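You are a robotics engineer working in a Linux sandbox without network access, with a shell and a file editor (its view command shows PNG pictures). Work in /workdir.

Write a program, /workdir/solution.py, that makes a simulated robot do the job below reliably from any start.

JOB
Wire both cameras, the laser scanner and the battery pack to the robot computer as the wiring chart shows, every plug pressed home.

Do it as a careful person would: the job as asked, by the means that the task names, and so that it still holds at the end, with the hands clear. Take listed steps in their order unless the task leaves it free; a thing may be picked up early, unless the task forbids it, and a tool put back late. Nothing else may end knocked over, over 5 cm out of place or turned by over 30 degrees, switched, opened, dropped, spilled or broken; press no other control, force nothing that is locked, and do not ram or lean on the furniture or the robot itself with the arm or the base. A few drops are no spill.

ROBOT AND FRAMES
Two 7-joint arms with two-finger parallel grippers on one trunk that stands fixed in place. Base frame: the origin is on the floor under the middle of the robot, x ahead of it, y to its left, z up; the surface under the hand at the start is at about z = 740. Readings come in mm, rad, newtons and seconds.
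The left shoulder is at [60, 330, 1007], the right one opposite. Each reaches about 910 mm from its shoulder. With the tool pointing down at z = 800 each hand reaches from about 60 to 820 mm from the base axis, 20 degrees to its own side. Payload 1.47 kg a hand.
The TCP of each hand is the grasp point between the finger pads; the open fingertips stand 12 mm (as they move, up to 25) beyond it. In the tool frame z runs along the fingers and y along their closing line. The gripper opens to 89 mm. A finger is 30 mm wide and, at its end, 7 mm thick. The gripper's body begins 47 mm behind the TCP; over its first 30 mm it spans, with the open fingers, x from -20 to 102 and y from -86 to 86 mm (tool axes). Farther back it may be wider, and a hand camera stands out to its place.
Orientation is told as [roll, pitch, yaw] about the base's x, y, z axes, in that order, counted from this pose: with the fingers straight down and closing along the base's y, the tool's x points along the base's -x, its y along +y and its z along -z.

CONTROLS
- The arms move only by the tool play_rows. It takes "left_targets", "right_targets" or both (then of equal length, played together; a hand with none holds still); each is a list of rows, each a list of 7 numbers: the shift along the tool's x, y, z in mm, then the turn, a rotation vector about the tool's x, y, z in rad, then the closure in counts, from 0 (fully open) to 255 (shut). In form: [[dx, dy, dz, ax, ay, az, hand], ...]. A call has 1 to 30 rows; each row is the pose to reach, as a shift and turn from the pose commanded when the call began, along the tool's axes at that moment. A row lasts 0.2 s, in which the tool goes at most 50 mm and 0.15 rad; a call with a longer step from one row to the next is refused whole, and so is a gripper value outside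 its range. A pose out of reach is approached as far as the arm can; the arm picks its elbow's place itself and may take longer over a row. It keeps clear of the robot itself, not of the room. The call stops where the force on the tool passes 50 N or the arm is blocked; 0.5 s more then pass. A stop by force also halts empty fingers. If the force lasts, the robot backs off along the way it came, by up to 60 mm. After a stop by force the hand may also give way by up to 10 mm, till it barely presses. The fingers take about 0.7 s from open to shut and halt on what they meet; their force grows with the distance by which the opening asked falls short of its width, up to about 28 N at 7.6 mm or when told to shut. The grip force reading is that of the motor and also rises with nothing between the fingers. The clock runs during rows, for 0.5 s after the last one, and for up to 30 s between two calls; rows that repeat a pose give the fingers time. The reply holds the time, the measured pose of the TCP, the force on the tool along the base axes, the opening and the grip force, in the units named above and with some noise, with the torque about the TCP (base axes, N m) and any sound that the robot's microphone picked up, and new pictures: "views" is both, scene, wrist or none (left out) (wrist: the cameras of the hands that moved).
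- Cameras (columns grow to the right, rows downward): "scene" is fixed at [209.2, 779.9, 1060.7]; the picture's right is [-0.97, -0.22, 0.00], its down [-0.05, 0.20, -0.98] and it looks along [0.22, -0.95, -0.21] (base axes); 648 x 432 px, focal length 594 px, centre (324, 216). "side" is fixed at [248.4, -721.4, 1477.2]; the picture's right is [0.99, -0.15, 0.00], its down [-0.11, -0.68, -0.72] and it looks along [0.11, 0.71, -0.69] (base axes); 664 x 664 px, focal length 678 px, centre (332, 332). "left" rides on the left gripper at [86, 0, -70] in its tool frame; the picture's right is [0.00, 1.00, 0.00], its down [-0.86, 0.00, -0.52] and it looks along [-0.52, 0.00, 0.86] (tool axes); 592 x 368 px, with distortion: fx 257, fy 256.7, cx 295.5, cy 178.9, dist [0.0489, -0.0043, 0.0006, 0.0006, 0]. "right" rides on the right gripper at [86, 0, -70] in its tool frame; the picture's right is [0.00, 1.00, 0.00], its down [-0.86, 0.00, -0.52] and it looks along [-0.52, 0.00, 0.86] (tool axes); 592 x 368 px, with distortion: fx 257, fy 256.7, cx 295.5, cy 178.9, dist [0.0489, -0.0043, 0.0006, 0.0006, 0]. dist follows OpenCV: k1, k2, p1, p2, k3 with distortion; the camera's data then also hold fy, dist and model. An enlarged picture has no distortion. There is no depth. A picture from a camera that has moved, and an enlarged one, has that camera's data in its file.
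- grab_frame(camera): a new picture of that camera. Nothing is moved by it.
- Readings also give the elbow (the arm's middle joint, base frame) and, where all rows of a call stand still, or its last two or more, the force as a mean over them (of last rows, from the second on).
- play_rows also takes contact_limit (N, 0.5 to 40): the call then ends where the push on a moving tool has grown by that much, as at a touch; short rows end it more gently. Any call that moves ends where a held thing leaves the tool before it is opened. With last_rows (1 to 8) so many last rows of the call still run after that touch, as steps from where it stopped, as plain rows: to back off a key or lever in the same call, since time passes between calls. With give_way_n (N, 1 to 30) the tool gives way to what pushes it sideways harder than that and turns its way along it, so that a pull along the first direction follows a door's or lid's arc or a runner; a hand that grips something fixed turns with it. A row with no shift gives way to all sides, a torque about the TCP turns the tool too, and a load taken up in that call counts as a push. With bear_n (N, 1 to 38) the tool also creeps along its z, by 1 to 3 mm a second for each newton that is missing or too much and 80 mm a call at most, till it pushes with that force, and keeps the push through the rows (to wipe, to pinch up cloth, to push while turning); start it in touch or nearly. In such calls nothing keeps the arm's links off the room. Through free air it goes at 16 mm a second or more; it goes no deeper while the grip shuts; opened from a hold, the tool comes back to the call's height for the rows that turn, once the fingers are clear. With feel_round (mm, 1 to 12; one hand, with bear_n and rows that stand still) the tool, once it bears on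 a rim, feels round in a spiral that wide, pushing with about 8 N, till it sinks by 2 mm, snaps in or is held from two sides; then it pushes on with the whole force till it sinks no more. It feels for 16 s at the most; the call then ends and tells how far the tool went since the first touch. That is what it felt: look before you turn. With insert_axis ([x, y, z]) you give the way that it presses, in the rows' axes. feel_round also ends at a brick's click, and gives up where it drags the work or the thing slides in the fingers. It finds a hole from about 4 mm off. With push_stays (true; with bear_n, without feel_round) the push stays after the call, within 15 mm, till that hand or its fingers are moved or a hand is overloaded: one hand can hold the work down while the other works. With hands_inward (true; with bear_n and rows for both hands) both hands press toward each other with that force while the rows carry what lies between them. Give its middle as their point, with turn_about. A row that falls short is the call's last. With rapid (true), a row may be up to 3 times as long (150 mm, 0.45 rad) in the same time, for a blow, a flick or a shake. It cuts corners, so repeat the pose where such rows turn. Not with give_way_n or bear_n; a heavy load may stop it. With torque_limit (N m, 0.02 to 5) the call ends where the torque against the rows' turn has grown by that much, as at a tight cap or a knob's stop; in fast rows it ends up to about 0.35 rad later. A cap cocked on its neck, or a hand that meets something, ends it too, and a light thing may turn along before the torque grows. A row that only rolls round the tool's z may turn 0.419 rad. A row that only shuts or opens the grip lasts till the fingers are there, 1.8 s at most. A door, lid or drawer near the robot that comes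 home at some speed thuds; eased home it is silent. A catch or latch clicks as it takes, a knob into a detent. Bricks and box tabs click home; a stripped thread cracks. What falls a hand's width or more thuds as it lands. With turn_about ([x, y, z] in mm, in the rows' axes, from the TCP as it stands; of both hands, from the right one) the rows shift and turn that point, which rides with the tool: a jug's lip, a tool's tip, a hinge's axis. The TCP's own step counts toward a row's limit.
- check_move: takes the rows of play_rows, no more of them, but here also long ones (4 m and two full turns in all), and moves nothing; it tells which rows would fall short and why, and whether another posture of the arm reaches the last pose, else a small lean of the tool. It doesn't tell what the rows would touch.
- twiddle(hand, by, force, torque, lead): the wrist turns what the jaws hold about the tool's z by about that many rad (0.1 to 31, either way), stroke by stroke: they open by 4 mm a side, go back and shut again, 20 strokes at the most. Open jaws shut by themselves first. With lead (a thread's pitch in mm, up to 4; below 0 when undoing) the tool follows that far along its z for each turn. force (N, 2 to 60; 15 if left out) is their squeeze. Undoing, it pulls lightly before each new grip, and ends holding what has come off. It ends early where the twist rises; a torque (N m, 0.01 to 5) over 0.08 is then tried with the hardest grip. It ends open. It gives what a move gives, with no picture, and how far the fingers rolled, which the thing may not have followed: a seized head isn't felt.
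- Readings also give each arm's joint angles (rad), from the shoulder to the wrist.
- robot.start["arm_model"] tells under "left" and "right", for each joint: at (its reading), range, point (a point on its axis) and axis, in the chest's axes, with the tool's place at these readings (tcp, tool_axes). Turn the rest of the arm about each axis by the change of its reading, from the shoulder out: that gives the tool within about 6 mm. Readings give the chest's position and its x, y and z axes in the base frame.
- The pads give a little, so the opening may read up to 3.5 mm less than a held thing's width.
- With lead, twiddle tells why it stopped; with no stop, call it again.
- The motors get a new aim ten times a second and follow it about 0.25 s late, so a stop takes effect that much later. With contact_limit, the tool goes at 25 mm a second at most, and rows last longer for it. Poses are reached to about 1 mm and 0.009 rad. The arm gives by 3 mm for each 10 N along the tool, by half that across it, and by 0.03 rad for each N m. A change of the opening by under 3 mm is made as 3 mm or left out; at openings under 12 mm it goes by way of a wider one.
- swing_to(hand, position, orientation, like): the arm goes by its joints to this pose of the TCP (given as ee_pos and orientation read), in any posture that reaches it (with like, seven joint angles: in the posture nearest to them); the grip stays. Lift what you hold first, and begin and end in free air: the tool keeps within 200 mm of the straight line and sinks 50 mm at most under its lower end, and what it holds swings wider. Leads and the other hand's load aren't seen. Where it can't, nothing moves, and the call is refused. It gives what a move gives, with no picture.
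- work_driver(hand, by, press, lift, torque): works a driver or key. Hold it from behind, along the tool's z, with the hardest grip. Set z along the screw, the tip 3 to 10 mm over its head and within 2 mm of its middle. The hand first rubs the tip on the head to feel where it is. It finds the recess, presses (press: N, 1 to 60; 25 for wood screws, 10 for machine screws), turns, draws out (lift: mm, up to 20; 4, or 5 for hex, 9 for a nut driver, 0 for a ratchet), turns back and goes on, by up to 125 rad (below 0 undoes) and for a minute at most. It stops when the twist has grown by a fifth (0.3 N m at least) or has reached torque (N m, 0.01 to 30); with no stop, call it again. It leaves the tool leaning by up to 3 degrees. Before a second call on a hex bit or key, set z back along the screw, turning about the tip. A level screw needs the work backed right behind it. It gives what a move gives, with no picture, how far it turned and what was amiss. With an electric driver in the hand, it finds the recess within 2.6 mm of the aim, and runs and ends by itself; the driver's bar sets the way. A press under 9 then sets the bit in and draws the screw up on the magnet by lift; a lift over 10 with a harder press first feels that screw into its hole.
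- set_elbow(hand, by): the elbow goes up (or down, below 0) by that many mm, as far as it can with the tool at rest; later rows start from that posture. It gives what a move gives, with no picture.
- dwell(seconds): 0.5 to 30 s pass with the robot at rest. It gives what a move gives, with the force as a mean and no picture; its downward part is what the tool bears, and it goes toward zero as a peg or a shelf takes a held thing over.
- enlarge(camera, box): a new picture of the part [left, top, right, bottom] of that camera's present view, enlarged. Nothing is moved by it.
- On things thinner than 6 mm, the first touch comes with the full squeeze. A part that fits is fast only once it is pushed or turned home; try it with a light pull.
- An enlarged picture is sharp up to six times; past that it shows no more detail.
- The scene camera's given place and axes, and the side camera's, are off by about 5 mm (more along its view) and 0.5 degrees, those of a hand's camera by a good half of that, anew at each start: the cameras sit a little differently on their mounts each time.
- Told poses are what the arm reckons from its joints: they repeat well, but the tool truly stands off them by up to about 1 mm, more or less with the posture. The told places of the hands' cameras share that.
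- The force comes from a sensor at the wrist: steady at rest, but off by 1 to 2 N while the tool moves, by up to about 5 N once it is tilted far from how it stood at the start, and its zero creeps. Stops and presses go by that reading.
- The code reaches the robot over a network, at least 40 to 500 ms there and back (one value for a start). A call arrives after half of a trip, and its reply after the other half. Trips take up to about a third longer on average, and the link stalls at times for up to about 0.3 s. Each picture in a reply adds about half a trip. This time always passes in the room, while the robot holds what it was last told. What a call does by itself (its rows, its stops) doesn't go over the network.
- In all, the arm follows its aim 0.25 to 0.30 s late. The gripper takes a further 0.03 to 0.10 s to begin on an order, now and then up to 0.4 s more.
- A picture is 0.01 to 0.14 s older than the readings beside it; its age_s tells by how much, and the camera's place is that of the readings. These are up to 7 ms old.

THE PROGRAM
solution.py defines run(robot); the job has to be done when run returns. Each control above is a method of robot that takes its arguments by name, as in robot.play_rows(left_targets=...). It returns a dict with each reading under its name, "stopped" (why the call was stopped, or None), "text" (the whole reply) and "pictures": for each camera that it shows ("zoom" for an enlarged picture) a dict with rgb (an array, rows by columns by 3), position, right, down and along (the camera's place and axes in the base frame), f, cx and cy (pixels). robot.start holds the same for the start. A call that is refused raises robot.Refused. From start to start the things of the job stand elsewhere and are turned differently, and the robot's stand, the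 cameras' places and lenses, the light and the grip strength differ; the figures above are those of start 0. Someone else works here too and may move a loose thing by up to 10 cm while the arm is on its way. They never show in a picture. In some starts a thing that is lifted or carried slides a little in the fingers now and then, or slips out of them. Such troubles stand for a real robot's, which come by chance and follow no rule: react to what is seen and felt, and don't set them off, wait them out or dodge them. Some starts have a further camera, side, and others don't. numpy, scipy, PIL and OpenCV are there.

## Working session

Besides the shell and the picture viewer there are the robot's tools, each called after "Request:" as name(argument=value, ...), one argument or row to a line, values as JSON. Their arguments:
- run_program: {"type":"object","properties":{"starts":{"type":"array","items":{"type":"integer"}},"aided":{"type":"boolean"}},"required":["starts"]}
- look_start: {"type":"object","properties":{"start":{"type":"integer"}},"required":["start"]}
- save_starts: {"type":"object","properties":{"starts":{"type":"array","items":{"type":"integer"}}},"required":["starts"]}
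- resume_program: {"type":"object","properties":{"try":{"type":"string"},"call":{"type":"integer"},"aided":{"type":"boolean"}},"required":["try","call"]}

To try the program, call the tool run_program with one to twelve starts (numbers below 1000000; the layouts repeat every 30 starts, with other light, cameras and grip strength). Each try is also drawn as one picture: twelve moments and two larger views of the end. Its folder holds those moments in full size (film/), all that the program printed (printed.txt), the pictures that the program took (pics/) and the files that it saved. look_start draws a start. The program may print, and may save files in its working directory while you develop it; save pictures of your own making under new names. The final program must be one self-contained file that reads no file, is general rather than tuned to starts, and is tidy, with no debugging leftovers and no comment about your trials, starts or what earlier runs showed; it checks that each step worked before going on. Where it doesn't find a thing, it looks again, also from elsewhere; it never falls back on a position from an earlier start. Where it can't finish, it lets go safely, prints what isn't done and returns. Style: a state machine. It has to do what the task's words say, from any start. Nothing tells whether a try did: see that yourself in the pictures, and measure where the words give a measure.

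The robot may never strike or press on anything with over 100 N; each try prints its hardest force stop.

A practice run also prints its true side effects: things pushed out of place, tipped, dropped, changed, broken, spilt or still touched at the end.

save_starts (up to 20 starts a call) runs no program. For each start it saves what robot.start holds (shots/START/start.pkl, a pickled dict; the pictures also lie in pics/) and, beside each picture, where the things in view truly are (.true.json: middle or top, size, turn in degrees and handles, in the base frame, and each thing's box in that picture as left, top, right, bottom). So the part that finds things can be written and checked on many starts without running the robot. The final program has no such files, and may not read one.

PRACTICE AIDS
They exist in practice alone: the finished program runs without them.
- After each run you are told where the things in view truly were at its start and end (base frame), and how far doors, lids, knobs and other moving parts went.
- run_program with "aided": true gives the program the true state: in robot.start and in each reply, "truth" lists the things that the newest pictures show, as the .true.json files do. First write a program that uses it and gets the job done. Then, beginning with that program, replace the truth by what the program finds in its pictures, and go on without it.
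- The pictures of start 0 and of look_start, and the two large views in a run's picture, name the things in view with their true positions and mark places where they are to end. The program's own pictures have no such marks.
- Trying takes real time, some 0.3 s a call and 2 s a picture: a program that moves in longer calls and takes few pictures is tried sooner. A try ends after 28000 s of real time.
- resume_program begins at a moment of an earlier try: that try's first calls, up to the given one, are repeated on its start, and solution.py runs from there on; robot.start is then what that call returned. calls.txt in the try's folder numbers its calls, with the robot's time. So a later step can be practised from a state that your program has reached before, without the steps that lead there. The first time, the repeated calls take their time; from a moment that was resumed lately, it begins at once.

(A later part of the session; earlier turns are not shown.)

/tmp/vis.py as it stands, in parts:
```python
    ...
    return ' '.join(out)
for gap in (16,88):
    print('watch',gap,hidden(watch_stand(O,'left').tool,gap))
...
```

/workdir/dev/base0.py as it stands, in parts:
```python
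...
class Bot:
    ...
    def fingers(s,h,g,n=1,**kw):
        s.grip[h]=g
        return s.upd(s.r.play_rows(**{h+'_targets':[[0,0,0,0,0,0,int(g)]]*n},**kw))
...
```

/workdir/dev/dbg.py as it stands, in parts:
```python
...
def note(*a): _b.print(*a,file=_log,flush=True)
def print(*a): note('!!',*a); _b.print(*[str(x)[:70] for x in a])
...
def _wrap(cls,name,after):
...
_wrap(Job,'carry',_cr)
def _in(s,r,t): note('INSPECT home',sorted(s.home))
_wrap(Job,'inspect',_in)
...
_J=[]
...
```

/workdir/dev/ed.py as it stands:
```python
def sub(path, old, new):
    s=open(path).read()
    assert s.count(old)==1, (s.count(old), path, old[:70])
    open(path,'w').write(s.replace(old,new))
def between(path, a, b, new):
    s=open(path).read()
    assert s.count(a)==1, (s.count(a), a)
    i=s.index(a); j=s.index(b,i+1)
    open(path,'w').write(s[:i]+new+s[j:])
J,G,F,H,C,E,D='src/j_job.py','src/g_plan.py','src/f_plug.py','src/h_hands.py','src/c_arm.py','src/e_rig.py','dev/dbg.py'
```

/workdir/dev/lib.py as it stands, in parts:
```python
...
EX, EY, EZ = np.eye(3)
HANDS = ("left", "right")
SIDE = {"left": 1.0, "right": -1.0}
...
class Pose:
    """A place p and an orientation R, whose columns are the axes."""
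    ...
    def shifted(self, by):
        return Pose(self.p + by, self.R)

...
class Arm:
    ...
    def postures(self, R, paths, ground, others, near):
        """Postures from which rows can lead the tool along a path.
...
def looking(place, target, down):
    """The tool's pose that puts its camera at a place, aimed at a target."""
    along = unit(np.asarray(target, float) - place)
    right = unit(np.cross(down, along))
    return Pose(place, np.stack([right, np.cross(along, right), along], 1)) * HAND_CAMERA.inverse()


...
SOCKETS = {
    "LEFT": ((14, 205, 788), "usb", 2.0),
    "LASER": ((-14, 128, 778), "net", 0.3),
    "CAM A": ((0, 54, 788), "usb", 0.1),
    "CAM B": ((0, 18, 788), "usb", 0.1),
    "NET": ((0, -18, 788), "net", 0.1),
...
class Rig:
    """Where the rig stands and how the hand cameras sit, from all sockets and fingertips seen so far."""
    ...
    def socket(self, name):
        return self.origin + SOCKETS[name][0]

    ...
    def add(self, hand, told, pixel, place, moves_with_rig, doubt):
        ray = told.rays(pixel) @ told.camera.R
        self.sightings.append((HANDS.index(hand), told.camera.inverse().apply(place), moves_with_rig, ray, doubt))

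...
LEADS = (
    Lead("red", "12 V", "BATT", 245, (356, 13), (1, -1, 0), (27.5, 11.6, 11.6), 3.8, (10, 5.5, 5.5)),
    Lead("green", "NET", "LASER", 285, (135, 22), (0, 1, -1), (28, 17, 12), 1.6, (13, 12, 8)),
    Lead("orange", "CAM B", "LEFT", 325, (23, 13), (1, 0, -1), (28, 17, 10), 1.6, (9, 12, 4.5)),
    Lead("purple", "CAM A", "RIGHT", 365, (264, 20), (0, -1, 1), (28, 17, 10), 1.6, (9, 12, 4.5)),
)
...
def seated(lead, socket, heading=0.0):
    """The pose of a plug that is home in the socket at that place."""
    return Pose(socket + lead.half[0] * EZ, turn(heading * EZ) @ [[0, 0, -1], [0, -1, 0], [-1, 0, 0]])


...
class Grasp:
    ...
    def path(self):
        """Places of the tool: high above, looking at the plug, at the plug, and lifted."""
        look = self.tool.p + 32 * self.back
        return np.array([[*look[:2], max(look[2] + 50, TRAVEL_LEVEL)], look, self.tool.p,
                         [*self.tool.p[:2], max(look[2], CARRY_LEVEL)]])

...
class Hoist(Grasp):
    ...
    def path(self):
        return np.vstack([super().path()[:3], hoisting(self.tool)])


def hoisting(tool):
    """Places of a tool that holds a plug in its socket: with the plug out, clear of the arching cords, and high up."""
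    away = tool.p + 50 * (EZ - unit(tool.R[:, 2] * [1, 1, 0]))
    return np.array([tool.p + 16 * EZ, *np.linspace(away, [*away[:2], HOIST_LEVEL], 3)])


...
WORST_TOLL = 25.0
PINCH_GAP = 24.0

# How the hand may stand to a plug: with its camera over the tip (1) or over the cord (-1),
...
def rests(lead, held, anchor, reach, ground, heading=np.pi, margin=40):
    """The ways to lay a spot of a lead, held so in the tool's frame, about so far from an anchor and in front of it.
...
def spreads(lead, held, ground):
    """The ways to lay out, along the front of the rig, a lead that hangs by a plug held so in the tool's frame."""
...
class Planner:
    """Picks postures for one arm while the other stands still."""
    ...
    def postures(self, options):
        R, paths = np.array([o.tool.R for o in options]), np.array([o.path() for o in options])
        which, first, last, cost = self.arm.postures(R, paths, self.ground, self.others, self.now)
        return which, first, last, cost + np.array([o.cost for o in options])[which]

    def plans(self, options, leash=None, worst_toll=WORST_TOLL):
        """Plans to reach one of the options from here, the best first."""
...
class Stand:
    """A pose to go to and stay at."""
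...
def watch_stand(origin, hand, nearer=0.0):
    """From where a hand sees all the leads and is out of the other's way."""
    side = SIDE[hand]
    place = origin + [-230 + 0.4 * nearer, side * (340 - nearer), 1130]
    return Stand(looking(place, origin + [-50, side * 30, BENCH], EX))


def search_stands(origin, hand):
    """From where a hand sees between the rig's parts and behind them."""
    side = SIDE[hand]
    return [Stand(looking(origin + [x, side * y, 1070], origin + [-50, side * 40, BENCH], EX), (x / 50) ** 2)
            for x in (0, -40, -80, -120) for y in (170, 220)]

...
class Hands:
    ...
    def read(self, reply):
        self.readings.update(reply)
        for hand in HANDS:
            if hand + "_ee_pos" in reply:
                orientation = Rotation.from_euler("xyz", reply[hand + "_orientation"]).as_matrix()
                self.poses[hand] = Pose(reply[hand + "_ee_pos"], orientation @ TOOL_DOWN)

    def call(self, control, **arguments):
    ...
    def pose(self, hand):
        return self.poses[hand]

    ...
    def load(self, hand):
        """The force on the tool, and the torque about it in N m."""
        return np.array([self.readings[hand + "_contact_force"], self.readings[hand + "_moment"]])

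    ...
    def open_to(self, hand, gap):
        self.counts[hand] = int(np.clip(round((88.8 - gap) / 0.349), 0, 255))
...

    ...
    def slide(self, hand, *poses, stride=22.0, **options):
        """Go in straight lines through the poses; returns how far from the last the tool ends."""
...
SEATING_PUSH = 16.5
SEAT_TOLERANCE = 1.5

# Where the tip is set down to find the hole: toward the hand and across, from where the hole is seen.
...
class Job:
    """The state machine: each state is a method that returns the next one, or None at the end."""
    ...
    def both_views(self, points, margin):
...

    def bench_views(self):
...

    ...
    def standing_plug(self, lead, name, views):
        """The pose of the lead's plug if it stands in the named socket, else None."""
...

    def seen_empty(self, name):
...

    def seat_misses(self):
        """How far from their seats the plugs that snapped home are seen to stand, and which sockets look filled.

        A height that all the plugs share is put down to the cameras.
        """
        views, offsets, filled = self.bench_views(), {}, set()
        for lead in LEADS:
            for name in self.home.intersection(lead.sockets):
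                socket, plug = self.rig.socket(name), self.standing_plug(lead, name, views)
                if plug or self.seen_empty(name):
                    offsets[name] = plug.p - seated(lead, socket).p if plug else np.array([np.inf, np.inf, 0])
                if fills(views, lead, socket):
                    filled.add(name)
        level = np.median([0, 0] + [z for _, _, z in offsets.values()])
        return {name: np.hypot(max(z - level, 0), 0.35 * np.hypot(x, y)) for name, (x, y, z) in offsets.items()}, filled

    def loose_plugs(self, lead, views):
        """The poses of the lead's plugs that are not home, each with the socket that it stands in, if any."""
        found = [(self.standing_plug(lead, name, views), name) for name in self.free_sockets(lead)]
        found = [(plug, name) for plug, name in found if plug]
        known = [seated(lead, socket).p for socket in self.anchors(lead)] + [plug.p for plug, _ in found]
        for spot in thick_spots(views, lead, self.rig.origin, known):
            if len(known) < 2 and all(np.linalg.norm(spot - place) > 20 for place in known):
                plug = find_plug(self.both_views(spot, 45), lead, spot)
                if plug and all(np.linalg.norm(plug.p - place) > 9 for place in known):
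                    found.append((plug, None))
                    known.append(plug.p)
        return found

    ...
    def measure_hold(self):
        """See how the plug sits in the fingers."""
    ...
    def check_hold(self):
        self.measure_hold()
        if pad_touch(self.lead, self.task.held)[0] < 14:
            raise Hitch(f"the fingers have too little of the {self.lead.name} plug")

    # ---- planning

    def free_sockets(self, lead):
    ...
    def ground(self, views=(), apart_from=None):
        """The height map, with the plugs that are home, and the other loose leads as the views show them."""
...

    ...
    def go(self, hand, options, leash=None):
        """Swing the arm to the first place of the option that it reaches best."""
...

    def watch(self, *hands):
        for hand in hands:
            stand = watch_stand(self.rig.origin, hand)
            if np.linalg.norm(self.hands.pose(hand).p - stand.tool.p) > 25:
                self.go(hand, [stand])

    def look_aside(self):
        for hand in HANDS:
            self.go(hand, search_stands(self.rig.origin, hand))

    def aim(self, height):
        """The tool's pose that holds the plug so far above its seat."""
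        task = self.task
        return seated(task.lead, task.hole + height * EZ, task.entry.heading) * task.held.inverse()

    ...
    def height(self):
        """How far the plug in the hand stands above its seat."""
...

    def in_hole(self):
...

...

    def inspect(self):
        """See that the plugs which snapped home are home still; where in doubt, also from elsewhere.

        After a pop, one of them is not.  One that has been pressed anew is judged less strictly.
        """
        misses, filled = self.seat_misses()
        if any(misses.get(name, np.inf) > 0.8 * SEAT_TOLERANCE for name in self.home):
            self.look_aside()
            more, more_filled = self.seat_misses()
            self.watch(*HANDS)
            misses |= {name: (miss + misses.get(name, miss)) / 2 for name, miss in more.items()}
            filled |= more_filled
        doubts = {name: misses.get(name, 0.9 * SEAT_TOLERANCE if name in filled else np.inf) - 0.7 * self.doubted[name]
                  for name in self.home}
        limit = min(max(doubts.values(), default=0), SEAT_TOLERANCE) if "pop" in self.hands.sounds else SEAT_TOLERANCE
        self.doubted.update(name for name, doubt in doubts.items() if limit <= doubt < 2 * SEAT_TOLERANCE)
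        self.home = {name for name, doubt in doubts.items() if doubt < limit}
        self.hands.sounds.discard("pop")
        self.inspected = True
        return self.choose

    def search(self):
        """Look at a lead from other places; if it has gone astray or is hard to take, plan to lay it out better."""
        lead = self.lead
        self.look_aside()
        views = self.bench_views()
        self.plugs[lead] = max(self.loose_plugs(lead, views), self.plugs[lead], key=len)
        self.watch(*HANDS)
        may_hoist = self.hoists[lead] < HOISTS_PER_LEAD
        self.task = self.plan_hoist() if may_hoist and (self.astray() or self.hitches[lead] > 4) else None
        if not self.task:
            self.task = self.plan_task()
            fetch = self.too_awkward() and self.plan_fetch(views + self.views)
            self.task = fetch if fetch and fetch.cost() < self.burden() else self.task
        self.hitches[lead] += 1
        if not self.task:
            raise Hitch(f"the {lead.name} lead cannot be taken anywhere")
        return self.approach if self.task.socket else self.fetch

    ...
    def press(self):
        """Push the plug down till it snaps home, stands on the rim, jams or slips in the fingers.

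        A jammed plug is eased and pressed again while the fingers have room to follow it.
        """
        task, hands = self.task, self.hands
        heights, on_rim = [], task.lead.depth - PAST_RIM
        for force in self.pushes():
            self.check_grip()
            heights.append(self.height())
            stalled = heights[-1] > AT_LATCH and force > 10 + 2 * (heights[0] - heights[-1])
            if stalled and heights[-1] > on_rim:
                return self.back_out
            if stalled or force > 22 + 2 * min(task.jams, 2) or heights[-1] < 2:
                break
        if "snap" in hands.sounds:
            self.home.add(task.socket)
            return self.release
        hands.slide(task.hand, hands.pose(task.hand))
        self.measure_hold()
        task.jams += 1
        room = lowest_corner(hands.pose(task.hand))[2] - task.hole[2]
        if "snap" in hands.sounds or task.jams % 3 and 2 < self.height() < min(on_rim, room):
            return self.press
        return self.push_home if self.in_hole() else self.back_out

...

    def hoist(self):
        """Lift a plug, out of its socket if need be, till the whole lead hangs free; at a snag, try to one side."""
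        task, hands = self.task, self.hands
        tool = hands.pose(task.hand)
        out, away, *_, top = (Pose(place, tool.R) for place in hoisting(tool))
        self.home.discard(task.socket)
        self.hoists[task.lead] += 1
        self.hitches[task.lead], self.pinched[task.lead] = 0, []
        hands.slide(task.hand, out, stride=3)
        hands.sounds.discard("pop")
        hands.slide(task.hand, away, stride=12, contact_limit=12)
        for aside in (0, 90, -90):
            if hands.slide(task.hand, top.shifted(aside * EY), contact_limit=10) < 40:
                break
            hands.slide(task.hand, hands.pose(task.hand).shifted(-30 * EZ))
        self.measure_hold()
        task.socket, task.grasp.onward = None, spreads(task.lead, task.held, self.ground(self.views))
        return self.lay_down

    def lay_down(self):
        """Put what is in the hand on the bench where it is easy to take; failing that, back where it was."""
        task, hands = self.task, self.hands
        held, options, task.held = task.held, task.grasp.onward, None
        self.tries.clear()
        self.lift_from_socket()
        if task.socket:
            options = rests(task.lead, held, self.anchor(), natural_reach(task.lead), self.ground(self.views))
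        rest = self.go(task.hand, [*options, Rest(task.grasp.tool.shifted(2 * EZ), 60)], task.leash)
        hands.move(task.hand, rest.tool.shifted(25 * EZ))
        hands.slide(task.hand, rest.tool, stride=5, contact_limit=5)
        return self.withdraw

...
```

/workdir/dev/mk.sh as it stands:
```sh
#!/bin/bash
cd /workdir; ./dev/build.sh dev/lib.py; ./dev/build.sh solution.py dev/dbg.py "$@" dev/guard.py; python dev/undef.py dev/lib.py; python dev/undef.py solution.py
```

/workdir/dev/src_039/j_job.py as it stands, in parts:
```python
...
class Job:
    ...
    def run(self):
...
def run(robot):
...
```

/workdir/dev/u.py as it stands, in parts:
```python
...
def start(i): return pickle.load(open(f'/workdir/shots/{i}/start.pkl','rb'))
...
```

```bash
cd /workdir && python - <<'E'
import sys; sys.path.insert(0,'dev')
from ed import *
open(G,'a').write('''

def check_stands(origin, hand, place):
    """From where, at or near a place left of the rig's origin, a hand sees all the sockets past its own fingers."""
    mirror = np.array([1, SIDE[hand], 1])
    return [Stand(looking(origin + mirror * place + mirror * [0, more, more], origin + mirror * [45, 35, 790], EX),
                  (more / 20) ** 2) for more in (0, 30, 60)]
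''')
sub(J,'''SEAT_TOLERANCE = 1.5
''','''SEAT_TOLERANCE = 2.0  # half the height at which a plug stands on its latch

# From where the plugs are checked, one place after the other.
CHECK_PLACES = ((-230, 190, 1040), (-150, 290, 1020), (-260, 260, 1100))
''')
between(J,'    def seat_misses(self):','    def loose_plugs(','''    def seat_misses(self):
        """How far from its seat each plug that snapped home is seen to stand; infinitely far for an empty socket.

        A height that all the plugs share is put down to the cameras.  Plugs that cannot be made out are left out.
        """
        views, offsets = self.both_views([self.rig.socket(name) for name in SOCKETS], 40), {}
        for lead in LEADS:
            for name in self.home.intersection(lead.sockets):
                plug = self.standing_plug(lead, name, views)
                if plug or self.seen_empty(name):
                    offsets[name] = plug.p - seated(lead, self.rig.socket(name)).p if plug else (np.inf, np.inf, 0)
        level = np.median([0, 0] + [z for _, _, z in offsets.values()])
        return {name: np.hypot(max(z - level, 0), 0.35 * np.hypot(x, y)) for name, (x, y, z) in offsets.items()}

''')
between(J,'    def look_aside(self):','    def aim(','')
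between(J,'    def inspect(self):','    def search(','''    def inspect(self):
        """See that the plugs which snapped home are home still; where in doubt, also from elsewhere.

        After a pop, one of them is not.  One that has been pressed anew is judged less strictly.
        """
        misses = {name: [] for name in self.home}
        for place in CHECK_PLACES:
            if any(min(seen, default=np.inf) > 0.6 * SEAT_TOLERANCE for seen in misses.values()):
                for hand in HANDS:
                    self.go(hand, check_stands(self.rig.origin, hand, place))
                for name, miss in self.seat_misses().items():
                    misses[name].append(miss)
        self.watch(*HANDS)
        doubts = {name: np.median(seen or [1.2 * SEAT_TOLERANCE]) - 0.7 * self.doubted[name]
                  for name, seen in misses.items()}
        limit = min(max(doubts.values(), default=0), SEAT_TOLERANCE) if "pop" in self.hands.sounds else SEAT_TOLERANCE
        self.doubted.update(name for name, doubt in doubts.items() if limit <= doubt < 1.5 * SEAT_TOLERANCE)
        self.home = {name for name, doubt in doubts.items() if doubt < limit}
        self.hands.sounds.discard("pop")
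        self.inspected = True
        return self.choose

''')
sub(J,'''        self.look_aside()
        views = self.bench_views()
''','''        for hand in HANDS:
            self.go(hand, search_stands(self.rig.origin, hand))
            self.hands.open_to(hand, WIDE_GAP)
        views = self.bench_views()
''')
print(open(J).read()[open(J).read().find('    def watch('):][:900])
E
cat dev/ed.py
```

```text
    def watch(self, *hands):
        for hand in hands:
            stand = watch_stand(self.rig.origin, hand)
            if np.linalg.norm(self.hands.pose(hand).p - stand.tool.p) > 25:
                self.go(hand, [stand])

    def aim(self, height):
        """The tool's pose that holds the plug so far above its seat."""
        task = self.task
        return seated(task.lead, task.hole + height * EZ, task.entry.heading) * task.held.inverse()

    def next_peck(self):
        """The offset from the hole at which to try next."""
        task, away = self.task, self.task.entry.away()
        task.pecks += 1
        if task.pecks > len(PECKS):
            raise Hitch(f"the {task.lead.name} plug does not go into {task.socket}")
        return np.array(PECKS[task.pecks - 1]) @ [away, np.cross(EZ, away)]

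    def height(self):
        """How far the plug in the hand stands above its seat.
def sub(path, old, new):
    s=open(path).read()
    assert s.count(old)==1, (s.count(old), path, old[:70])
    open(path,'w').write(s.replace(old,new))
def between(path, a, b, new):
    s=open(path).read()
    assert s.count(a)==1, (s.count(a), a)
    i=s.index(a); j=s.index(b,i+1)
    open(path,'w').write(s[:i]+new+s[j:])
J,G,F,H,C,E,D='src/j_job.py','src/g_plan.py','src/f_plug.py','src/h_hands.py','src/c_arm.py','src/e_rig.py','dev/dbg.py'
```

```bash
cd /workdir && python - <<'E'
import sys; sys.path.insert(0,'dev')
from ed import *
between(J,'        misses = {name: [] for name in self.home}','        limit = min(max(doubts','''        misses, doubts = {name: [] for name in self.home}, dict.fromkeys(self.home, 0.9 * SEAT_TOLERANCE)
        for place in CHECK_PLACES:
            if max(doubts.values(), default=0) > 0.6 * SEAT_TOLERANCE:
                for hand in HANDS:
                    self.go(hand, check_stands(self.rig.origin, hand, place))
                for name, miss in self.seat_misses().items():
                    misses[name].append(miss)
                    doubts[name] = np.median(misses[name]) - 0.7 * self.doubted[name]
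        self.watch(*HANDS)
''')
sub(J,'''        self.plugs[lead] = max(self.loose_plugs(lead, views), self.plugs[lead], key=len)
        self.watch(*HANDS)
''','''        self.plugs[lead] = max(self.loose_plugs(lead, views), self.plugs[lead], key=len)
        for hand in HANDS:
            self.hands.open_to(hand, PINCH_GAP)
            self.watch(hand)
''')
sub(G,"PINCH_GAP = 24.0\n","PINCH_GAP, WIDE_GAP = 24.0, 88.0\n")
sub(J,'''        A jammed plug is eased and pressed again while the fingers have room to follow it.
''','''        A jammed plug is eased and pressed again while the fingers have room to follow it.  One that
        stood in its socket and turns out to be on its seat was home already.
''')
sub(J,'''        self.measure_hold()
        task.jams += 1
''','''        self.measure_hold()
        if task.standing and self.in_hole() and self.height() < SEAT_TOLERANCE:
            self.home.add(task.socket)
            return self.release
        task.jams += 1
''')
between(J,'    def hoist(self):','    def lay_down(','''    def hoist(self):
        """Lift a plug, out of its socket if need be, till the whole lead hangs free; at a snag, try to one side.

        A lead that stays caught is laid down near its sockets, so that nothing tugs at it.
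        """
        task, hands = self.task, self.hands
        lead, tool = task.lead, hands.pose(task.hand)
        out, away, *_, top = (Pose(place, tool.R) for place in hoisting(tool))
        self.home.discard(task.socket)
        self.hoists[lead] += 1
        self.hitches[lead], self.pinched[lead] = 0, []
        hands.slide(task.hand, out, stride=3)
        hands.sounds.discard("pop")
        hands.slide(task.hand, away, stride=12, contact_limit=12)
        for aside in (0, 90, -90):
            free = hands.slide(task.hand, top.shifted(aside * EY), contact_limit=10) < 40
            if free:
                break
            hands.slide(task.hand, hands.pose(task.hand).shifted(-30 * EZ))
        self.measure_hold()
        task.socket, ground = None, self.ground(self.views)
        if free:
            task.grasp.onward = spreads(lead, task.held, ground)
        else:
            middle = np.mean([self.rig.socket(name) for name in lead.sockets], 0)
            task.grasp.onward = rests(lead, task.held, middle, lead.length / 2, ground)
            task.leash = middle, np.linalg.norm(hands.pose(task.hand).p - middle) + 10
        return self.lay_down

''')
sub(D,"def _in(s,r,t): note('INSPECT home',sorted(s.home))","""_wrap(Job,'seat_misses',lambda s,r,t: note(f'#{s.hands.ncall} MISSES',len(r),' '.join('%s=%.1f'%kv for kv in sorted(r.items()))))
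def _in(s,r,t): note('INSPECT home',sorted(s.home))""")
E
./dev/mk.sh; cat > /tmp/reach.py <<'E'
import sys,pickle; sys.path.insert(0,'/workdir/dev')
from lib import *
S=pickle.load(open('/workdir/shots/0/start.pkl','rb'))
class R: start=S
for x0 in (470,525,575,630):
  for y0 in (-80,22,125):
    J=Job(R); H=J.hands; O=np.array([x0,y0,0.]); J.rig=Rig(O); J.home=set(SOCKETS); out=[]
    def go(hand,opts):
        P=Planner(H,hand,J.ground()).plans(opts,None,2*WORST_TOLL)
        if not P: out.append('NONE'); return
        H.readings[hand+'_joint angles']=P[0].postures[-1]; out.append('%.0f/%d'%(P[0].cost,len(P[0].postures)))
    for h in HANDS: go(h,[watch_stand(O,h)])
    for pl in CHECK_PLACES:
        out.append('|')
        for h in HANDS: go(h,check_stands(O,h,pl))
    out.append('|')
    for h in HANDS: go(h,[watch_stand(O,h)])
    print(x0,y0,*out)
E
python /tmp/reach.py
```

```text
unused []
unused methods []
long []
470 -80 1/1 4/1 | 3/2 5/1 | 2/2 11/1 | 3/2 7/1 | 1/1 4/1
470 22 2/1 1/1 | 5/1 5/1 | 6/1 3/1 | 4/1 2/1 | 2/1 1/1
470 125 7/2 1/1 | 6/1 1/1 | 13/7 2/2 | 1/1 2/1 | 1/1 1/1
525 -80 1/1 3/1 | 1/1 2/2 | 1/1 11/1 | 1/1 5/1 | 1/1 3/1
525 22 1/1 1/1 | 1/1 1/1 | 5/1 3/1 | 2/1 1/1 | 1/1 1/1
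525 125 6/2 1/1 | 3/2 1/1 | 12/7 1/1 | 1/1 1/1 | 1/1 1/1
575 -80 1/1 3/2 | 1/1 2/2 | 1/1 10/1 | 1/1 4/1 | 1/1 3/1
575 22 1/1 1/1 | 1/1 1/1 | 5/1 3/1 | 2/1 1/1 | 1/1 1/1
575 125 6/2 1/1 | 3/2 1/1 | 12/7 1/1 | 1/2 1/1 | 1/1 1/1
630 -80 1/2 3/2 | 1/1 2/2 | 2/1 11/1 | 1/1 4/1 | 1/1 3/1
630 22 2/2 1/2 | 1/1 1/1 | 6/1 5/1 | 2/1 2/1 | 1/1 1/1
630 125 5/2 2/2 | 3/2 1/1 | 12/7 1/1 | 1/2 1/1 | 2/2 1/1
```

```bash
cd /workdir && sed -i 's/^for x0 in (470,525,575,630):/CHECK_PLACES=eval(sys.argv[1])\nfor x0 in (470,630):/' /tmp/reach.py && python /tmp/reach.py "((-230,190,1040),(-200,300,1080),(-290,200,1020))" && python /tmp/reach.py "((-230,190,1040),(-160,230,1060),(-280,280,1060))"; sed -i 's/^    for pl,tg in .*/    for pl,tg in [(p,(45,35,790)) for p in ((-200,300,1080),(-290,200,1020),(-160,230,1060),(-280,280,1060))]:/; s/for gap in (16,88)/for gap in (24,)/' /tmp/vis.py; python /tmp/vis.py | tail -4
```

```text
470 -80 1/1 4/1 | 3/2 5/1 | 2/2 6/1 | 4/3 6/3 | 4/3 7/4
470 22 2/1 1/1 | 5/1 5/1 | 3/1 1/1 | 5/4 5/4 | 6/4 5/4
470 125 7/2 1/1 | 6/1 1/1 | 10/1 1/1 | 9/4 5/4 | 7/4 5/4
630 -80 1/2 3/2 | 1/1 2/2 | 1/1 4/1 | 1/1 2/1 | 1/2 3/2
630 22 2/2 1/2 | 1/1 1/1 | 1/1 1/1 | 1/1 1/1 | 2/2 1/2
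630 125 5/2 2/2 | 3/2 1/1 | 7/1 1/1 | 3/1 1/1 | 5/2 1/2
470 -80 1/1 4/1 | 3/2 5/1 | 1/1 1/1 | 4/4 12/4 | 5/4 8/4
470 22 2/1 1/1 | 5/1 5/1 | 1/1 1/1 | 7/4 5/4 | 6/4 5/4
470 125 7/2 1/1 | 6/1 1/1 | 3/1 1/1 | 12/7 5/4 | 1/1 5/4
630 -80 1/2 3/2 | 1/1 2/2 | 1/1 1/1 | 1/1 4/1 | 1/1 3/1
630 22 2/2 1/2 | 1/1 1/1 | 1/1 1/1 | 1/1 1/1 | 1/1 1/1
630 125 5/2 2/2 | 3/2 1/1 | 2/1 1/1 | 7/1 1/1 | 6/1 1/1
(-200, 300, 1080) 24 [-113.  254. 1029.] [ 0.01 -0.67 -0.74] LEFT:20 LASER:29 CAM A:39 CAM B:43 NET:50 12 V:56 BATT:77 RIGHT:82
(-290, 200, 1020) 24 [-186.  177.  989.] [ 0.32 -0.55 -0.77] LEFT:18 LASER:14 CAM A:28 CAM B:34 NET:44 12 V:54 BATT:88 RIGHT:105
(-160, 230, 1060) 24 [ -73.  189. 1004.] [ 0.01 -0.59 -0.81] LEFT:44 LASER:39 CAM A:41 CAM B:46 NET:53 12 V:61 BATT:87 RIGHT:96
(-280, 280, 1060) 24 [-183.  244. 1021.] [ 0.18 -0.66 -0.73] LEFT:7 LASER:17 CAM A:33 CAM B:38 NET:47 12 V:54 BATT:79 RIGHT:89
```

```bash
cd /workdir && python /tmp/reach.py "((-230,190,1040),(-160,230,1060),(-230,290,1110))" && sed -i 's/^CHECK_PLACES = .*/CHECK_PLACES = ((-230, 190, 1040), (-160, 230, 1060), (-230, 290, 1110))/' src/j_job.py && cat > dev/x9.py <<'E'

def main(robot):
    J=Job(robot); _J.append(J)
    try:
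        J.run(); note('==== EXPERIMENTS')
        for place in CHECK_PLACES:
            for h in HANDS: J.go(h,check_stands(J.rig.origin,h,place))
            J.seat_misses()
        J.watch(*HANDS); J.locate=J.choose
        rng=np.random.default_rng(int(robot.start['left_ee_pos'][0]*10))
        names=['12 V','BATT',rng.choice(['NET','LASER']),rng.choice(['CAM A','CAM B','LEFT','RIGHT'])]
        for name in names[int(rng.integers(2))::2]:
            note('==== REPRESS',name); J.home.discard(name); J.run()
        if rng.random()<0.4:
            L=LEADS[int(rng.integers(4))]; name=L.sockets[int(rng.integers(2))]
            note('==== SNAG',name); J.home.discard(name); lp=J.loose_plugs
            J.loose_plugs=lambda lead,views: lp(lead,views) if J.hoists[L] else []
            J.run()
    except Exception:
        import traceback; note(traceback.format_exc()); _b.print(traceback.format_exc()[-300:])
E
./dev/mk.sh dev/x9.py
```

```text
470 -80 1/1 4/1 | 3/2 5/1 | 1/1 1/1 | 1/1 4/1 | 1/1 4/1
470 22 2/1 1/1 | 5/1 5/1 | 1/1 1/1 | 2/1 1/1 | 2/1 1/1
470 125 7/2 1/1 | 6/1 1/1 | 3/1 1/1 | 7/1 1/1 | 7/1 1/1
630 -80 1/2 3/2 | 1/1 2/2 | 1/1 1/1 | 1/1 1/1 | 1/1 2/1
630 22 2/2 1/2 | 1/1 1/1 | 1/1 1/1 | 1/1 1/1 | 1/1 1/1
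630 125 5/2 2/2 | 3/2 1/1 | 2/1 1/1 | 3/1 1/1 | 5/1 1/1
unused []
unused methods []
long []
```

Request:
run_program(
  starts=[138,141,148,129,132,135,102,123,127,116],
  aided=true,
)

```text
start 138: the program ran to its end; ended at 1473 s after 1147 calls; force stops 0; side effects: none; picture: runs/040_start138/film.png
truly, at the start (base frame, mm): green lead middle [339.0, -66.0, 743.0]; green plug middle [358.0, 100.0, 746.0], turned -6.0 degrees; green plug middle [321.0, -232.0, 746.0], turned -6.0 degrees; red lead middle [389.0, 52.0, 743.0]; red plug middle [390.0, 198.0, 746.0], turned -1.0 degrees; red plug middle [385.0, -93.0, 746.0], turned -1.0 degrees; orange lead middle [290.0, -11.0, 743.0]; orange plug middle [294.0, 175.0, 745.0], turned -1.0 degrees; orange plug middle [285.0, -196.0, 745.0], turned -1.0 degrees; purple lead middle [258.0, 45.0, 743.0]; purple plug middle [266.0, 250.0, 745.0], turned -2.0 degrees; purple plug middle [250.0, -161.0, 745.0], turned -2.0 degrees; drive unit middle [287.0, -332.0, 771.0], turned -90.0 degrees; battery middle [395.0, -330.0, 751.0], turned -86.0 degrees; drive unit middle [287.0, -418.0, 771.0], turned -90.0 degrees; motor board middle [395.0, -410.0, 751.0], turned -93.0 degrees
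truly, at the end (base frame, mm): green lead middle [455.0, 100.0, 854.0]; green plug middle [475.0, 4.0, 801.0], turned 90.0 degrees; green plug middle [460.0, 150.0, 791.0], turned 89.0 degrees; red lead middle [450.0, -53.0, 828.0]; red plug middle [465.0, -106.0, 796.0], turned 149.0 degrees; red plug middle [476.0, -33.0, 803.0], turned -93.0 degrees; orange lead middle [493.0, 148.0, 886.0]; orange plug middle [489.0, 227.0, 803.0], turned 92.0 degrees; orange plug middle [475.0, 40.0, 803.0], turned -90.0 degrees; purple lead middle [479.0, -39.0, 861.0]; purple plug middle [475.0, 76.0, 803.0], turned 90.0 degrees; purple plug middle [489.0, -183.0, 803.0], turned -92.0 degrees; drive unit middle [287.0, -332.0, 771.0], turned -90.0 degrees; battery middle [395.0, -330.0, 751.0], turned -86.0 degrees; drive unit middle [287.0, -418.0, 771.0], turned -90.0 degrees; motor board middle [395.0, -410.0, 751.0], turned -93.0 degrees
All eight plugs are home.
take: the fingers met something over the red plug
approach: the red plug is no longer where it was
All eight plugs are home.
All eight plugs are home.
carry: the right arm's swing was cut short (stopped (right hand): the 
probe: the green plug does not go into LASER
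All eight plugs are home.

start 141: the program ran to its end; ended at 1412 s after 928 calls; force stops 0; side effects: none; picture: runs/040_start141/film.png
truly, at the start (base frame, mm): green lead middle [328.0, 110.0, 743.0]; green plug middle [322.0, 277.0, 746.0], turned 0.0 degrees; green plug middle [338.0, -57.0, 746.0], turned 5.0 degrees; red lead middle [399.0, 67.0, 743.0]; red plug middle [389.0, 212.0, 746.0], turned 3.0 degrees; red plug middle [407.0, -79.0, 746.0], turned 4.0 degrees; orange lead middle [316.0, 1.0, 743.0]; orange plug middle [289.0, 185.0, 745.0], turned 8.0 degrees; orange plug middle [342.0, -183.0, 745.0], turned 8.0 degrees; purple lead middle [261.0, -12.0, 743.0]; purple plug middle [228.0, 191.0, 745.0], turned 9.0 degrees; purple plug middle [294.0, -215.0, 745.0], turned 9.0 degrees; battery middle [395.0, -280.0, 751.0], turned -86.0 degrees; drive unit middle [288.0, -282.0, 771.0], turned -90.0 degrees; top deck middle [505.0, -320.0, 748.0], turned -88.0 degrees; wiring chart middle [754.0, 8.0, 873.0], turned -89.0 degrees
truly, at the end (base frame, mm): green lead middle [481.0, 120.0, 879.0]; green plug middle [461.0, 200.0, 791.0], turned 91.0 degrees; green plug middle [475.0, 54.0, 801.0], turned -89.0 degrees; red lead middle [487.0, -18.0, 810.0]; red plug middle [464.0, -56.0, 796.0], turned -123.0 degrees; red plug middle [475.0, 18.0, 802.0], turned 2.0 degrees; orange lead middle [489.0, 197.0, 888.0]; orange plug middle [489.0, 277.0, 803.0], turned 88.0 degrees; orange plug middle [475.0, 90.0, 803.0], turned -91.0 degrees; purple lead middle [494.0, 0.0, 888.0]; purple plug middle [475.0, 126.0, 803.0], turned 89.0 degrees; purple plug middle [489.0, -133.0, 803.0], turned -89.0 degrees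; drive unit middle [288.0, -282.0, 771.0], turned -90.0 degrees; battery middle [395.0, -280.0, 751.0], turned -86.0 degrees; drive unit middle [288.0, -368.0, 771.0], turned -90.0 degrees; motor board middle [395.0, -360.0, 751.0], turned -93.0 degrees
All eight plugs are home.
All eight plugs are home.
All eight plugs are home.
align: the red plug is not seen in the hand
All eight plugs are home.

start 148: the program ran to its end; ended at 951 s after 838 calls; force stops 0; side effects: none; picture: runs/040_start148/film.png
truly, at the start (base frame, mm): green lead middle [364.0, 52.0, 744.0]; green plug middle [380.0, 218.0, 746.0], turned -5.0 degrees; green plug middle [327.0, -109.0, 746.0], turned -21.0 degrees; red lead middle [442.0, 108.0, 743.0]; red plug middle [452.0, 254.0, 746.0], turned -4.0 degrees; red plug middle [431.0, -37.0, 746.0], turned -4.0 degrees; orange lead middle [344.0, -7.0, 743.0]; orange plug middle [311.0, 176.0, 745.0], turned 9.0 degrees; orange plug middle [374.0, -189.0, 745.0], turned 5.0 degrees; purple lead middle [280.0, 52.0, 743.0]; purple plug middle [267.0, 257.0, 745.0], turned 4.0 degrees; purple plug middle [293.0, -153.0, 745.0], turned 4.0 degrees; battery middle [445.0, -280.0, 751.0], turned -86.0 degrees; drive unit middle [337.0, -282.0, 771.0], turned -90.0 degrees; motor board middle [445.0, -360.0, 751.0], turned -93.0 degrees; top deck middle [555.0, -320.0, 748.0], turned -88.0 degrees
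truly, at the end (base frame, mm): green lead middle [538.0, 130.0, 877.0]; green plug middle [511.0, 200.0, 791.0], turned 89.0 degrees; green plug middle [525.0, 54.0, 801.0], turned -90.0 degrees; red lead middle [521.0, -30.0, 877.0]; red plug middle [515.0, -56.0, 796.0], turned 92.0 degrees; red plug middle [525.0, 17.0, 803.0], turned -93.0 degrees; orange lead middle [541.0, 196.0, 889.0]; orange plug middle [539.0, 277.0, 802.0], turned 89.0 degrees; orange plug middle [525.0, 90.0, 803.0], turned -91.0 degrees; purple lead middle [525.0, -4.0, 841.0]; purple plug middle [538.0, -133.0, 803.0], turned 89.0 degrees; purple plug middle [525.0, 126.0, 803.0], turned -89.0 degrees; drive unit middle [337.0, -282.0, 771.0], turned -90.0 degrees; battery middle [445.0, -280.0, 751.0], turned -86.0 degrees; drive unit middle [337.0, -368.0, 771.0], turned -90.0 degrees; motor board middle [445.0, -360.0, 751.0], turned -93.0 degrees
All eight plugs are home.
All eight plugs are home.
All eight plugs are home.
fetch: the fingers did not shut on the purple lead
All eight plugs are home.

start 129: the program ran to its end; ended at 962 s after 755 calls; force stops 0; side effects: none; picture: runs/040_start129/film.png
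truly, at the start (base frame, mm): green lead middle [349.0, 56.0, 743.0]; green plug middle [346.0, 224.0, 746.0], turned -2.0 degrees; green plug middle [354.0, -111.0, 746.0], turned 0.0 degrees; red lead middle [394.0, 79.0, 743.0]; red plug middle [389.0, 225.0, 746.0], turned 1.0 degrees; red plug middle [397.0, -67.0, 746.0], turned 2.0 degrees; orange lead middle [298.0, -3.0, 743.0]; orange plug middle [300.0, 183.0, 745.0], turned 0.0 degrees; orange plug middle [294.0, -188.0, 745.0], turned 2.0 degrees; purple lead middle [286.0, -57.0, 744.0]; purple plug middle [255.0, 144.0, 745.0], turned 0.0 degrees; purple plug middle [326.0, -257.0, 745.0], turned 7.0 degrees; battery middle [395.0, -330.0, 751.0], turned -86.0 degrees; drive unit middle [288.0, -332.0, 771.0], turned -90.0 degrees; top deck middle [505.0, -370.0, 748.0], turned -88.0 degrees; motor board middle [395.0, -410.0, 751.0], turned -93.0 degrees
truly, at the end (base frame, mm): green lead middle [506.0, 76.0, 851.0]; green plug middle [460.0, 150.0, 791.0], turned 90.0 degrees; green plug middle [475.0, 5.0, 802.0], turned -90.0 degrees; red lead middle [480.0, -83.0, 874.0]; red plug middle [466.0, -106.0, 797.0], turned 89.0 degrees; red plug middle [475.0, -32.0, 802.0], turned -120.0 degrees; orange lead middle [490.0, 144.0, 888.0]; orange plug middle [489.0, 227.0, 803.0], turned 90.0 degrees; orange plug middle [475.0, 40.0, 803.0], turned -92.0 degrees; purple lead middle [476.0, -77.0, 824.0]; purple plug middle [475.0, 76.0, 803.0], turned 90.0 degrees; purple plug middle [489.0, -183.0, 803.0], turned -91.0 degrees; drive unit middle [288.0, -332.0, 771.0], turned -90.0 degrees; battery middle [395.0, -330.0, 751.0], turned -86.0 degrees; drive unit middle [288.0, -418.0, 771.0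], turned -90.0 degrees; motor board middle [395.0, -410.0, 751.0], turned -93.0 degrees
All eight plugs are home.
press: the red plug is not seen in the hand
release: the red plug did not snap home in BATT
All eight plugs are home.
All eight plugs are home.
All eight plugs are home.

start 132: the program ran to its end; ended at 1613 s after 1400 calls; force stops 1, the hardest at 50 N; side effects: none; picture: runs/040_start132/film.png
truly, at the start (base frame, mm): green lead middle [336.0, 105.0, 743.0]; green plug middle [369.0, 268.0, 746.0], turned -14.0 degrees; green plug middle [311.0, -61.0, 746.0], turned -7.0 degrees; red lead middle [371.0, 55.0, 743.0]; red plug middle [367.0, 201.0, 746.0], turned 1.0 degrees; red plug middle [374.0, -90.0, 746.0], turned 1.0 degrees; orange lead middle [311.0, 168.0, 744.0]; orange plug middle [374.0, 342.0, 745.0], turned -17.0 degrees; orange plug middle [214.0, 13.0, 745.0], turned -44.0 degrees; purple lead middle [280.0, 110.0, 743.0]; purple plug middle [294.0, 315.0, 745.0], turned -4.0 degrees; purple plug middle [266.0, -95.0, 745.0], turned -8.0 degrees; drive unit middle [288.0, -232.0, 771.0], turned -90.0 degrees; battery middle [395.0, -230.0, 751.0], turned -86.0 degrees; wiring chart middle [709.0, 111.0, 873.0], turned -93.0 degrees; top deck middle [505.0, -270.0, 748.0], turned -88.0 degrees
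truly, at the end (base frame, mm): green lead middle [454.0, 156.0, 824.0]; green plug middle [475.0, 104.0, 801.0], turned -89.0 degrees; green plug middle [461.0, 249.0, 791.0], turned -90.0 degrees; red lead middle [469.0, 39.0, 879.0]; red plug middle [474.0, 68.0, 802.0], turned 122.0 degrees; red plug middle [465.0, -6.0, 796.0], turned -92.0 degrees; orange lead middle [492.0, 242.0, 890.0]; orange plug middle [489.0, 327.0, 802.0], turned 91.0 degrees; orange plug middle [475.0, 140.0, 803.0], turned -91.0 degrees; purple lead middle [490.0, 51.0, 890.0]; purple plug middle [475.0, 176.0, 803.0], turned 89.0 degrees; purple plug middle [489.0, -83.0, 802.0], turned -91.0 degrees; drive unit middle [288.0, -232.0, 771.0], turned -90.0 degrees; battery middle [395.0, -230.0, 751.0], turned -86.0 degrees; drive unit middle [288.0, -318.0, 771.0], turned -90.0 degrees; motor board middle [395.0, -310.0, 751.0], turned -93.0 degrees
carry: the right arm finds no way
lay_down: the left arm's swing was cut short (None)
fetch: the fingers did not shut on the green lead
search: the green lead cannot be taken anywhere
search: the green lead cannot be taken anywhere
search: the green lead cannot be taken anywhere
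release: the green plug did not snap home in LASER
All eight plugs are home.
OUT OF BUDGET

start 135: the program ran to its end; ended at 581 s after 542 calls; force stops 0; side effects: none; picture: runs/040_start135/film.png
truly, at the start (base frame, mm): green lead middle [329.0, -126.0, 745.0]; green plug middle [386.0, 30.0, 746.0], turned -24.0 degrees; green plug middle [320.0, -290.0, 746.0], turned 12.0 degrees; red lead middle [427.0, -145.0, 743.0]; red plug middle [429.0, 1.0, 746.0], turned -1.0 degrees; red plug middle [424.0, -291.0, 746.0], turned -1.0 degrees; orange lead middle [346.0, -45.0, 743.0]; orange plug middle [348.0, 140.0, 745.0], turned -9.0 degrees; orange plug middle [358.0, -230.0, 745.0], turned 1.0 degrees; purple lead middle [293.0, -139.0, 743.0]; purple plug middle [308.0, 66.0, 745.0], turned -4.0 degrees; purple plug middle [278.0, -344.0, 745.0], turned -4.0 degrees; drive unit middle [338.0, -432.0, 771.0], turned -90.0 degrees; battery middle [445.0, -430.0, 751.0], turned -86.0 degrees; drive unit middle [338.0, -518.0, 771.0], turned -90.0 degrees; motor board middle [445.0, -510.0, 751.0], turned -93.0 degrees
truly, at the end (base frame, mm): green lead middle [538.0, -33.0, 874.0]; green plug middle [511.0, 50.0, 791.0], turned 89.0 degrees; green plug middle [525.0, -96.0, 801.0], turned -90.0 degrees; red lead middle [525.0, -176.0, 880.0]; red plug middle [525.0, -132.0, 802.0], turned 89.0 degrees; red plug middle [515.0, -206.0, 796.0], turned -117.0 degrees; orange lead middle [547.0, 29.0, 890.0]; orange plug middle [539.0, 127.0, 803.0], turned 91.0 degrees; orange plug middle [525.0, -60.0, 803.0], turned -90.0 degrees; purple lead middle [546.0, -152.0, 888.0]; purple plug middle [525.0, -24.0, 803.0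], turned 87.0 degrees; purple plug middle [539.0, -283.0, 803.0], turned -91.0 degrees; drive unit middle [338.0, -432.0, 771.0], turned -90.0 degrees; battery middle [445.0, -430.0, 751.0], turned -86.0 degrees; drive unit middle [338.0, -518.0, 771.0], turned -90.0 degrees; motor board middle [445.0, -510.0, 751.0], turned -93.0 degrees
All eight plugs are home.
All eight plugs are home.
All eight plugs are home.

start 102: the program ran to its end; ended at 752 s after 739 calls; force stops 0; side effects: none; picture: runs/040_start102/film.png
truly, at the start (base frame, mm): green lead middle [336.0, 105.0, 743.0]; green plug middle [369.0, 268.0, 746.0], turned -14.0 degrees; green plug middle [311.0, -61.0, 746.0], turned -7.0 degrees; red lead middle [371.0, 55.0, 743.0]; red plug middle [367.0, 201.0, 746.0], turned 1.0 degrees; red plug middle [374.0, -90.0, 746.0], turned 1.0 degrees; orange lead middle [311.0, 168.0, 744.0]; orange plug middle [374.0, 342.0, 745.0], turned -17.0 degrees; orange plug middle [214.0, 13.0, 745.0], turned -44.0 degrees; purple lead middle [280.0, 110.0, 743.0]; purple plug middle [294.0, 315.0, 745.0], turned -4.0 degrees; purple plug middle [266.0, -95.0, 745.0], turned -8.0 degrees; drive unit middle [288.0, -232.0, 771.0], turned -90.0 degrees; battery middle [395.0, -230.0, 751.0], turned -86.0 degrees; wiring chart middle [709.0, 111.0, 873.0], turned -93.0 degrees; top deck middle [505.0, -270.0, 748.0], turned -88.0 degrees
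truly, at the end (base frame, mm): green lead middle [506.0, 177.0, 861.0]; green plug middle [461.0, 250.0, 791.0], turned 90.0 degrees; green plug middle [475.0, 104.0, 801.0], turned -90.0 degrees; red lead middle [475.0, 41.0, 878.0]; red plug middle [475.0, 68.0, 802.0], turned -180.0 degrees; red plug middle [465.0, -6.0, 796.0], turned -93.0 degrees; orange lead middle [477.0, 205.0, 833.0]; orange plug middle [475.0, 140.0, 803.0], turned 91.0 degrees; orange plug middle [488.0, 327.0, 803.0], turned -90.0 degrees; purple lead middle [473.0, 46.0, 839.0]; purple plug middle [475.0, 176.0, 803.0], turned 90.0 degrees; purple plug middle [489.0, -83.0, 803.0], turned -91.0 degrees; drive unit middle [288.0, -232.0, 771.0], turned -90.0 degrees; battery middle [395.0, -230.0, 751.0], turned -86.0 degrees; drive unit middle [288.0, -318.0, 771.0], turned -90.0 degrees; motor board middle [395.0, -310.0, 751.0], turned -93.0 degrees
All eight plugs are home.
All eight plugs are home.
All eight plugs are home.

start 123: the program ran to its end; ended at 1630 s after 1400 calls; force stops 0; side effects: none; picture: runs/040_start123/film.png
truly, at the start (base frame, mm): green lead middle [367.0, -39.0, 743.0]; green plug middle [366.0, 128.0, 746.0], turned -1.0 degrees; green plug middle [380.0, -206.0, 746.0], turned 6.0 degrees; red lead middle [375.0, -134.0, 743.0]; red plug middle [376.0, 12.0, 746.0], turned 0.0 degrees; red plug middle [378.0, -280.0, 746.0], turned 4.0 degrees; orange lead middle [279.0, -166.0, 743.0]; orange plug middle [275.0, 18.0, 745.0], turned -9.0 degrees; orange plug middle [302.0, -349.0, 745.0], turned 0.0 degrees; purple lead middle [293.0, -69.0, 743.0]; purple plug middle [293.0, 136.0, 745.0], turned -1.0 degrees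; purple plug middle [268.0, -269.0, 745.0], turned -20.0 degrees; drive unit middle [288.0, -432.0, 771.0], turned -90.0 degrees; battery middle [395.0, -430.0, 751.0], turned -86.0 degrees; wiring chart middle [703.0, -84.0, 873.0], turned -89.0 degrees; top deck middle [505.0, -470.0, 748.0], turned -88.0 degrees
truly, at the end (base frame, mm): green lead middle [486.0, -27.0, 819.0]; green plug middle [461.0, 51.0, 791.0], turned 92.0 degrees; green plug middle [475.0, -96.0, 801.0], turned -90.0 degrees; red lead middle [473.0, -170.0, 880.0]; red plug middle [475.0, -131.0, 802.0], turned 91.0 degrees; red plug middle [465.0, -206.0, 796.0], turned -117.0 degrees; orange lead middle [493.0, 15.0, 883.0]; orange plug middle [489.0, 127.0, 803.0], turned 88.0 degrees; orange plug middle [474.0, -60.0, 803.0], turned -90.0 degrees; purple lead middle [372.0, -46.0, 766.0]; purple plug middle [409.0, 26.0, 745.0], turned 87.0 degrees; purple plug middle [478.0, 9.0, 777.0], turned 18.0 degrees; drive unit middle [288.0, -432.0, 771.0], turned -90.0 degrees; battery middle [395.0, -430.0, 751.0], turned -86.0 degrees; wiring chart middle [703.0, -84.0, 873.0], turned -89.0 degrees; drive unit middle [288.0, -518.0, 771.0], turned -90.0 degrees
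All eight plugs are home.
All eight plugs are home.
All eight plugs are home.
fetch: the fingers did not shut on the purple lead
fetch: the fingers did not shut on the purple lead
OUT OF BUDGET

start 127: the program ran to its end; ended at 703 s after 636 calls; force stops 0; side effects: none; picture: runs/040_start127/film.png
truly, at the start (base frame, mm): green lead middle [505.0, -46.0, 743.0]; green plug middle [481.0, 120.0, 746.0], turned 8.0 degrees; green plug middle [528.0, -212.0, 746.0], turned 8.0 degrees; red lead middle [536.0, 103.0, 743.0]; red plug middle [525.0, 248.0, 746.0], turned 4.0 degrees; red plug middle [547.0, -43.0, 746.0], turned 4.0 degrees; orange lead middle [442.0, -62.0, 743.0]; orange plug middle [427.0, 123.0, 745.0], turned 4.0 degrees; orange plug middle [455.0, -247.0, 745.0], turned 4.0 degrees; purple lead middle [385.0, -18.0, 743.0]; purple plug middle [395.0, 187.0, 745.0], turned -3.0 degrees; purple plug middle [375.0, -223.0, 745.0], turned -3.0 degrees; drive unit middle [438.0, -332.0, 771.0], turned -90.0 degrees; battery middle [545.0, -330.0, 751.0], turned -86.0 degrees; drive unit middle [438.0, -418.0, 771.0], turned -90.0 degrees; motor board middle [545.0, -410.0, 751.0], turned -93.0 degrees
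truly, at the end (base frame, mm): green lead middle [638.0, 81.0, 877.0]; green plug middle [611.0, 150.0, 791.0], turned 89.0 degrees; green plug middle [625.0, 4.0, 801.0], turned -90.0 degrees; red lead middle [629.0, -78.0, 876.0]; red plug middle [615.0, -106.0, 796.0], turned 101.0 degrees; red plug middle [625.0, -32.0, 802.0], turned -91.0 degrees; orange lead middle [622.0, 135.0, 828.0]; orange plug middle [639.0, 227.0, 802.0], turned 91.0 degrees; orange plug middle [625.0, 40.0, 803.0], turned -90.0 degrees; purple lead middle [650.0, -49.0, 886.0]; purple plug middle [625.0, 76.0, 802.0], turned 90.0 degrees; purple plug middle [639.0, -183.0, 802.0], turned -88.0 degrees; drive unit middle [438.0, -332.0, 771.0], turned -90.0 degrees; battery middle [545.0, -330.0, 751.0], turned -86.0 degrees; drive unit middle [438.0, -418.0, 771.0], turned -90.0 degrees; motor board middle [545.0, -410.0, 751.0], turned -93.0 degrees
All eight plugs are home.
press: the red plug is not seen in the hand
release: the red plug did not snap home in BATT
All eight plugs are home.
All eight plugs are home.

start 116: the program ran to its end; ended at 950 s after 736 calls; force stops 0; side effects: none; picture: runs/040_start116/film.png
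truly, at the start (base frame, mm): green lead middle [397.0, -76.0, 743.0]; green plug middle [377.0, 91.0, 746.0], turned 8.0 degrees; green plug middle [424.0, -241.0, 746.0], turned 13.0 degrees; red lead middle [427.0, 0.0, 743.0]; red plug middle [428.0, 146.0, 746.0], turned -1.0 degrees; red plug middle [427.0, -145.0, 746.0], turned 2.0 degrees; orange lead middle [336.0, -65.0, 743.0]; orange plug middle [328.0, 120.0, 745.0], turned 2.0 degrees; orange plug middle [343.0, -250.0, 745.0], turned 2.0 degrees; purple lead middle [293.0, -13.0, 743.0]; purple plug middle [297.0, 193.0, 745.0], turned -1.0 degrees; purple plug middle [289.0, -218.0, 745.0], turned -1.0 degrees; drive unit middle [338.0, -382.0, 771.0], turned -90.0 degrees; battery middle [445.0, -380.0, 751.0], turned -86.0 degrees; drive unit middle [338.0, -468.0, 771.0], turned -90.0 degrees; motor board middle [445.0, -460.0, 751.0], turned -93.0 degrees
truly, at the end (base frame, mm): green lead middle [509.0, 49.0, 814.0]; green plug middle [511.0, 100.0, 791.0], turned 90.0 degrees; green plug middle [525.0, -46.0, 801.0], turned -89.0 degrees; red lead middle [522.0, -130.0, 877.0]; red plug middle [515.0, -156.0, 796.0], turned 152.0 degrees; red plug middle [525.0, -83.0, 803.0], turned -88.0 degrees; orange lead middle [520.0, 89.0, 839.0]; orange plug middle [539.0, 177.0, 803.0], turned 91.0 degrees; orange plug middle [525.0, -10.0, 803.0], turned -91.0 degrees; purple lead middle [528.0, -122.0, 859.0]; purple plug middle [525.0, 26.0, 803.0], turned 91.0 degrees; purple plug middle [539.0, -233.0, 803.0], turned -89.0 degrees; drive unit middle [338.0, -382.0, 771.0], turned -90.0 degrees; battery middle [445.0, -380.0, 751.0], turned -86.0 degrees; drive unit middle [338.0,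 -468.0, 771.0], turned -90.0 degrees; motor board middle [445.0, -460.0, 751.0], turned -93.0 degrees
truly, parts that move: light switch turns from -7 (shut) to 7 (open) degrees: 7 at the start, 7 to 7 on the way, 7 at the end
align: the green plug is not in the hand
All eight plugs are home.
All eight plugs are home.
take: the fingers met something over the purple plug
All eight plugs are home.
```

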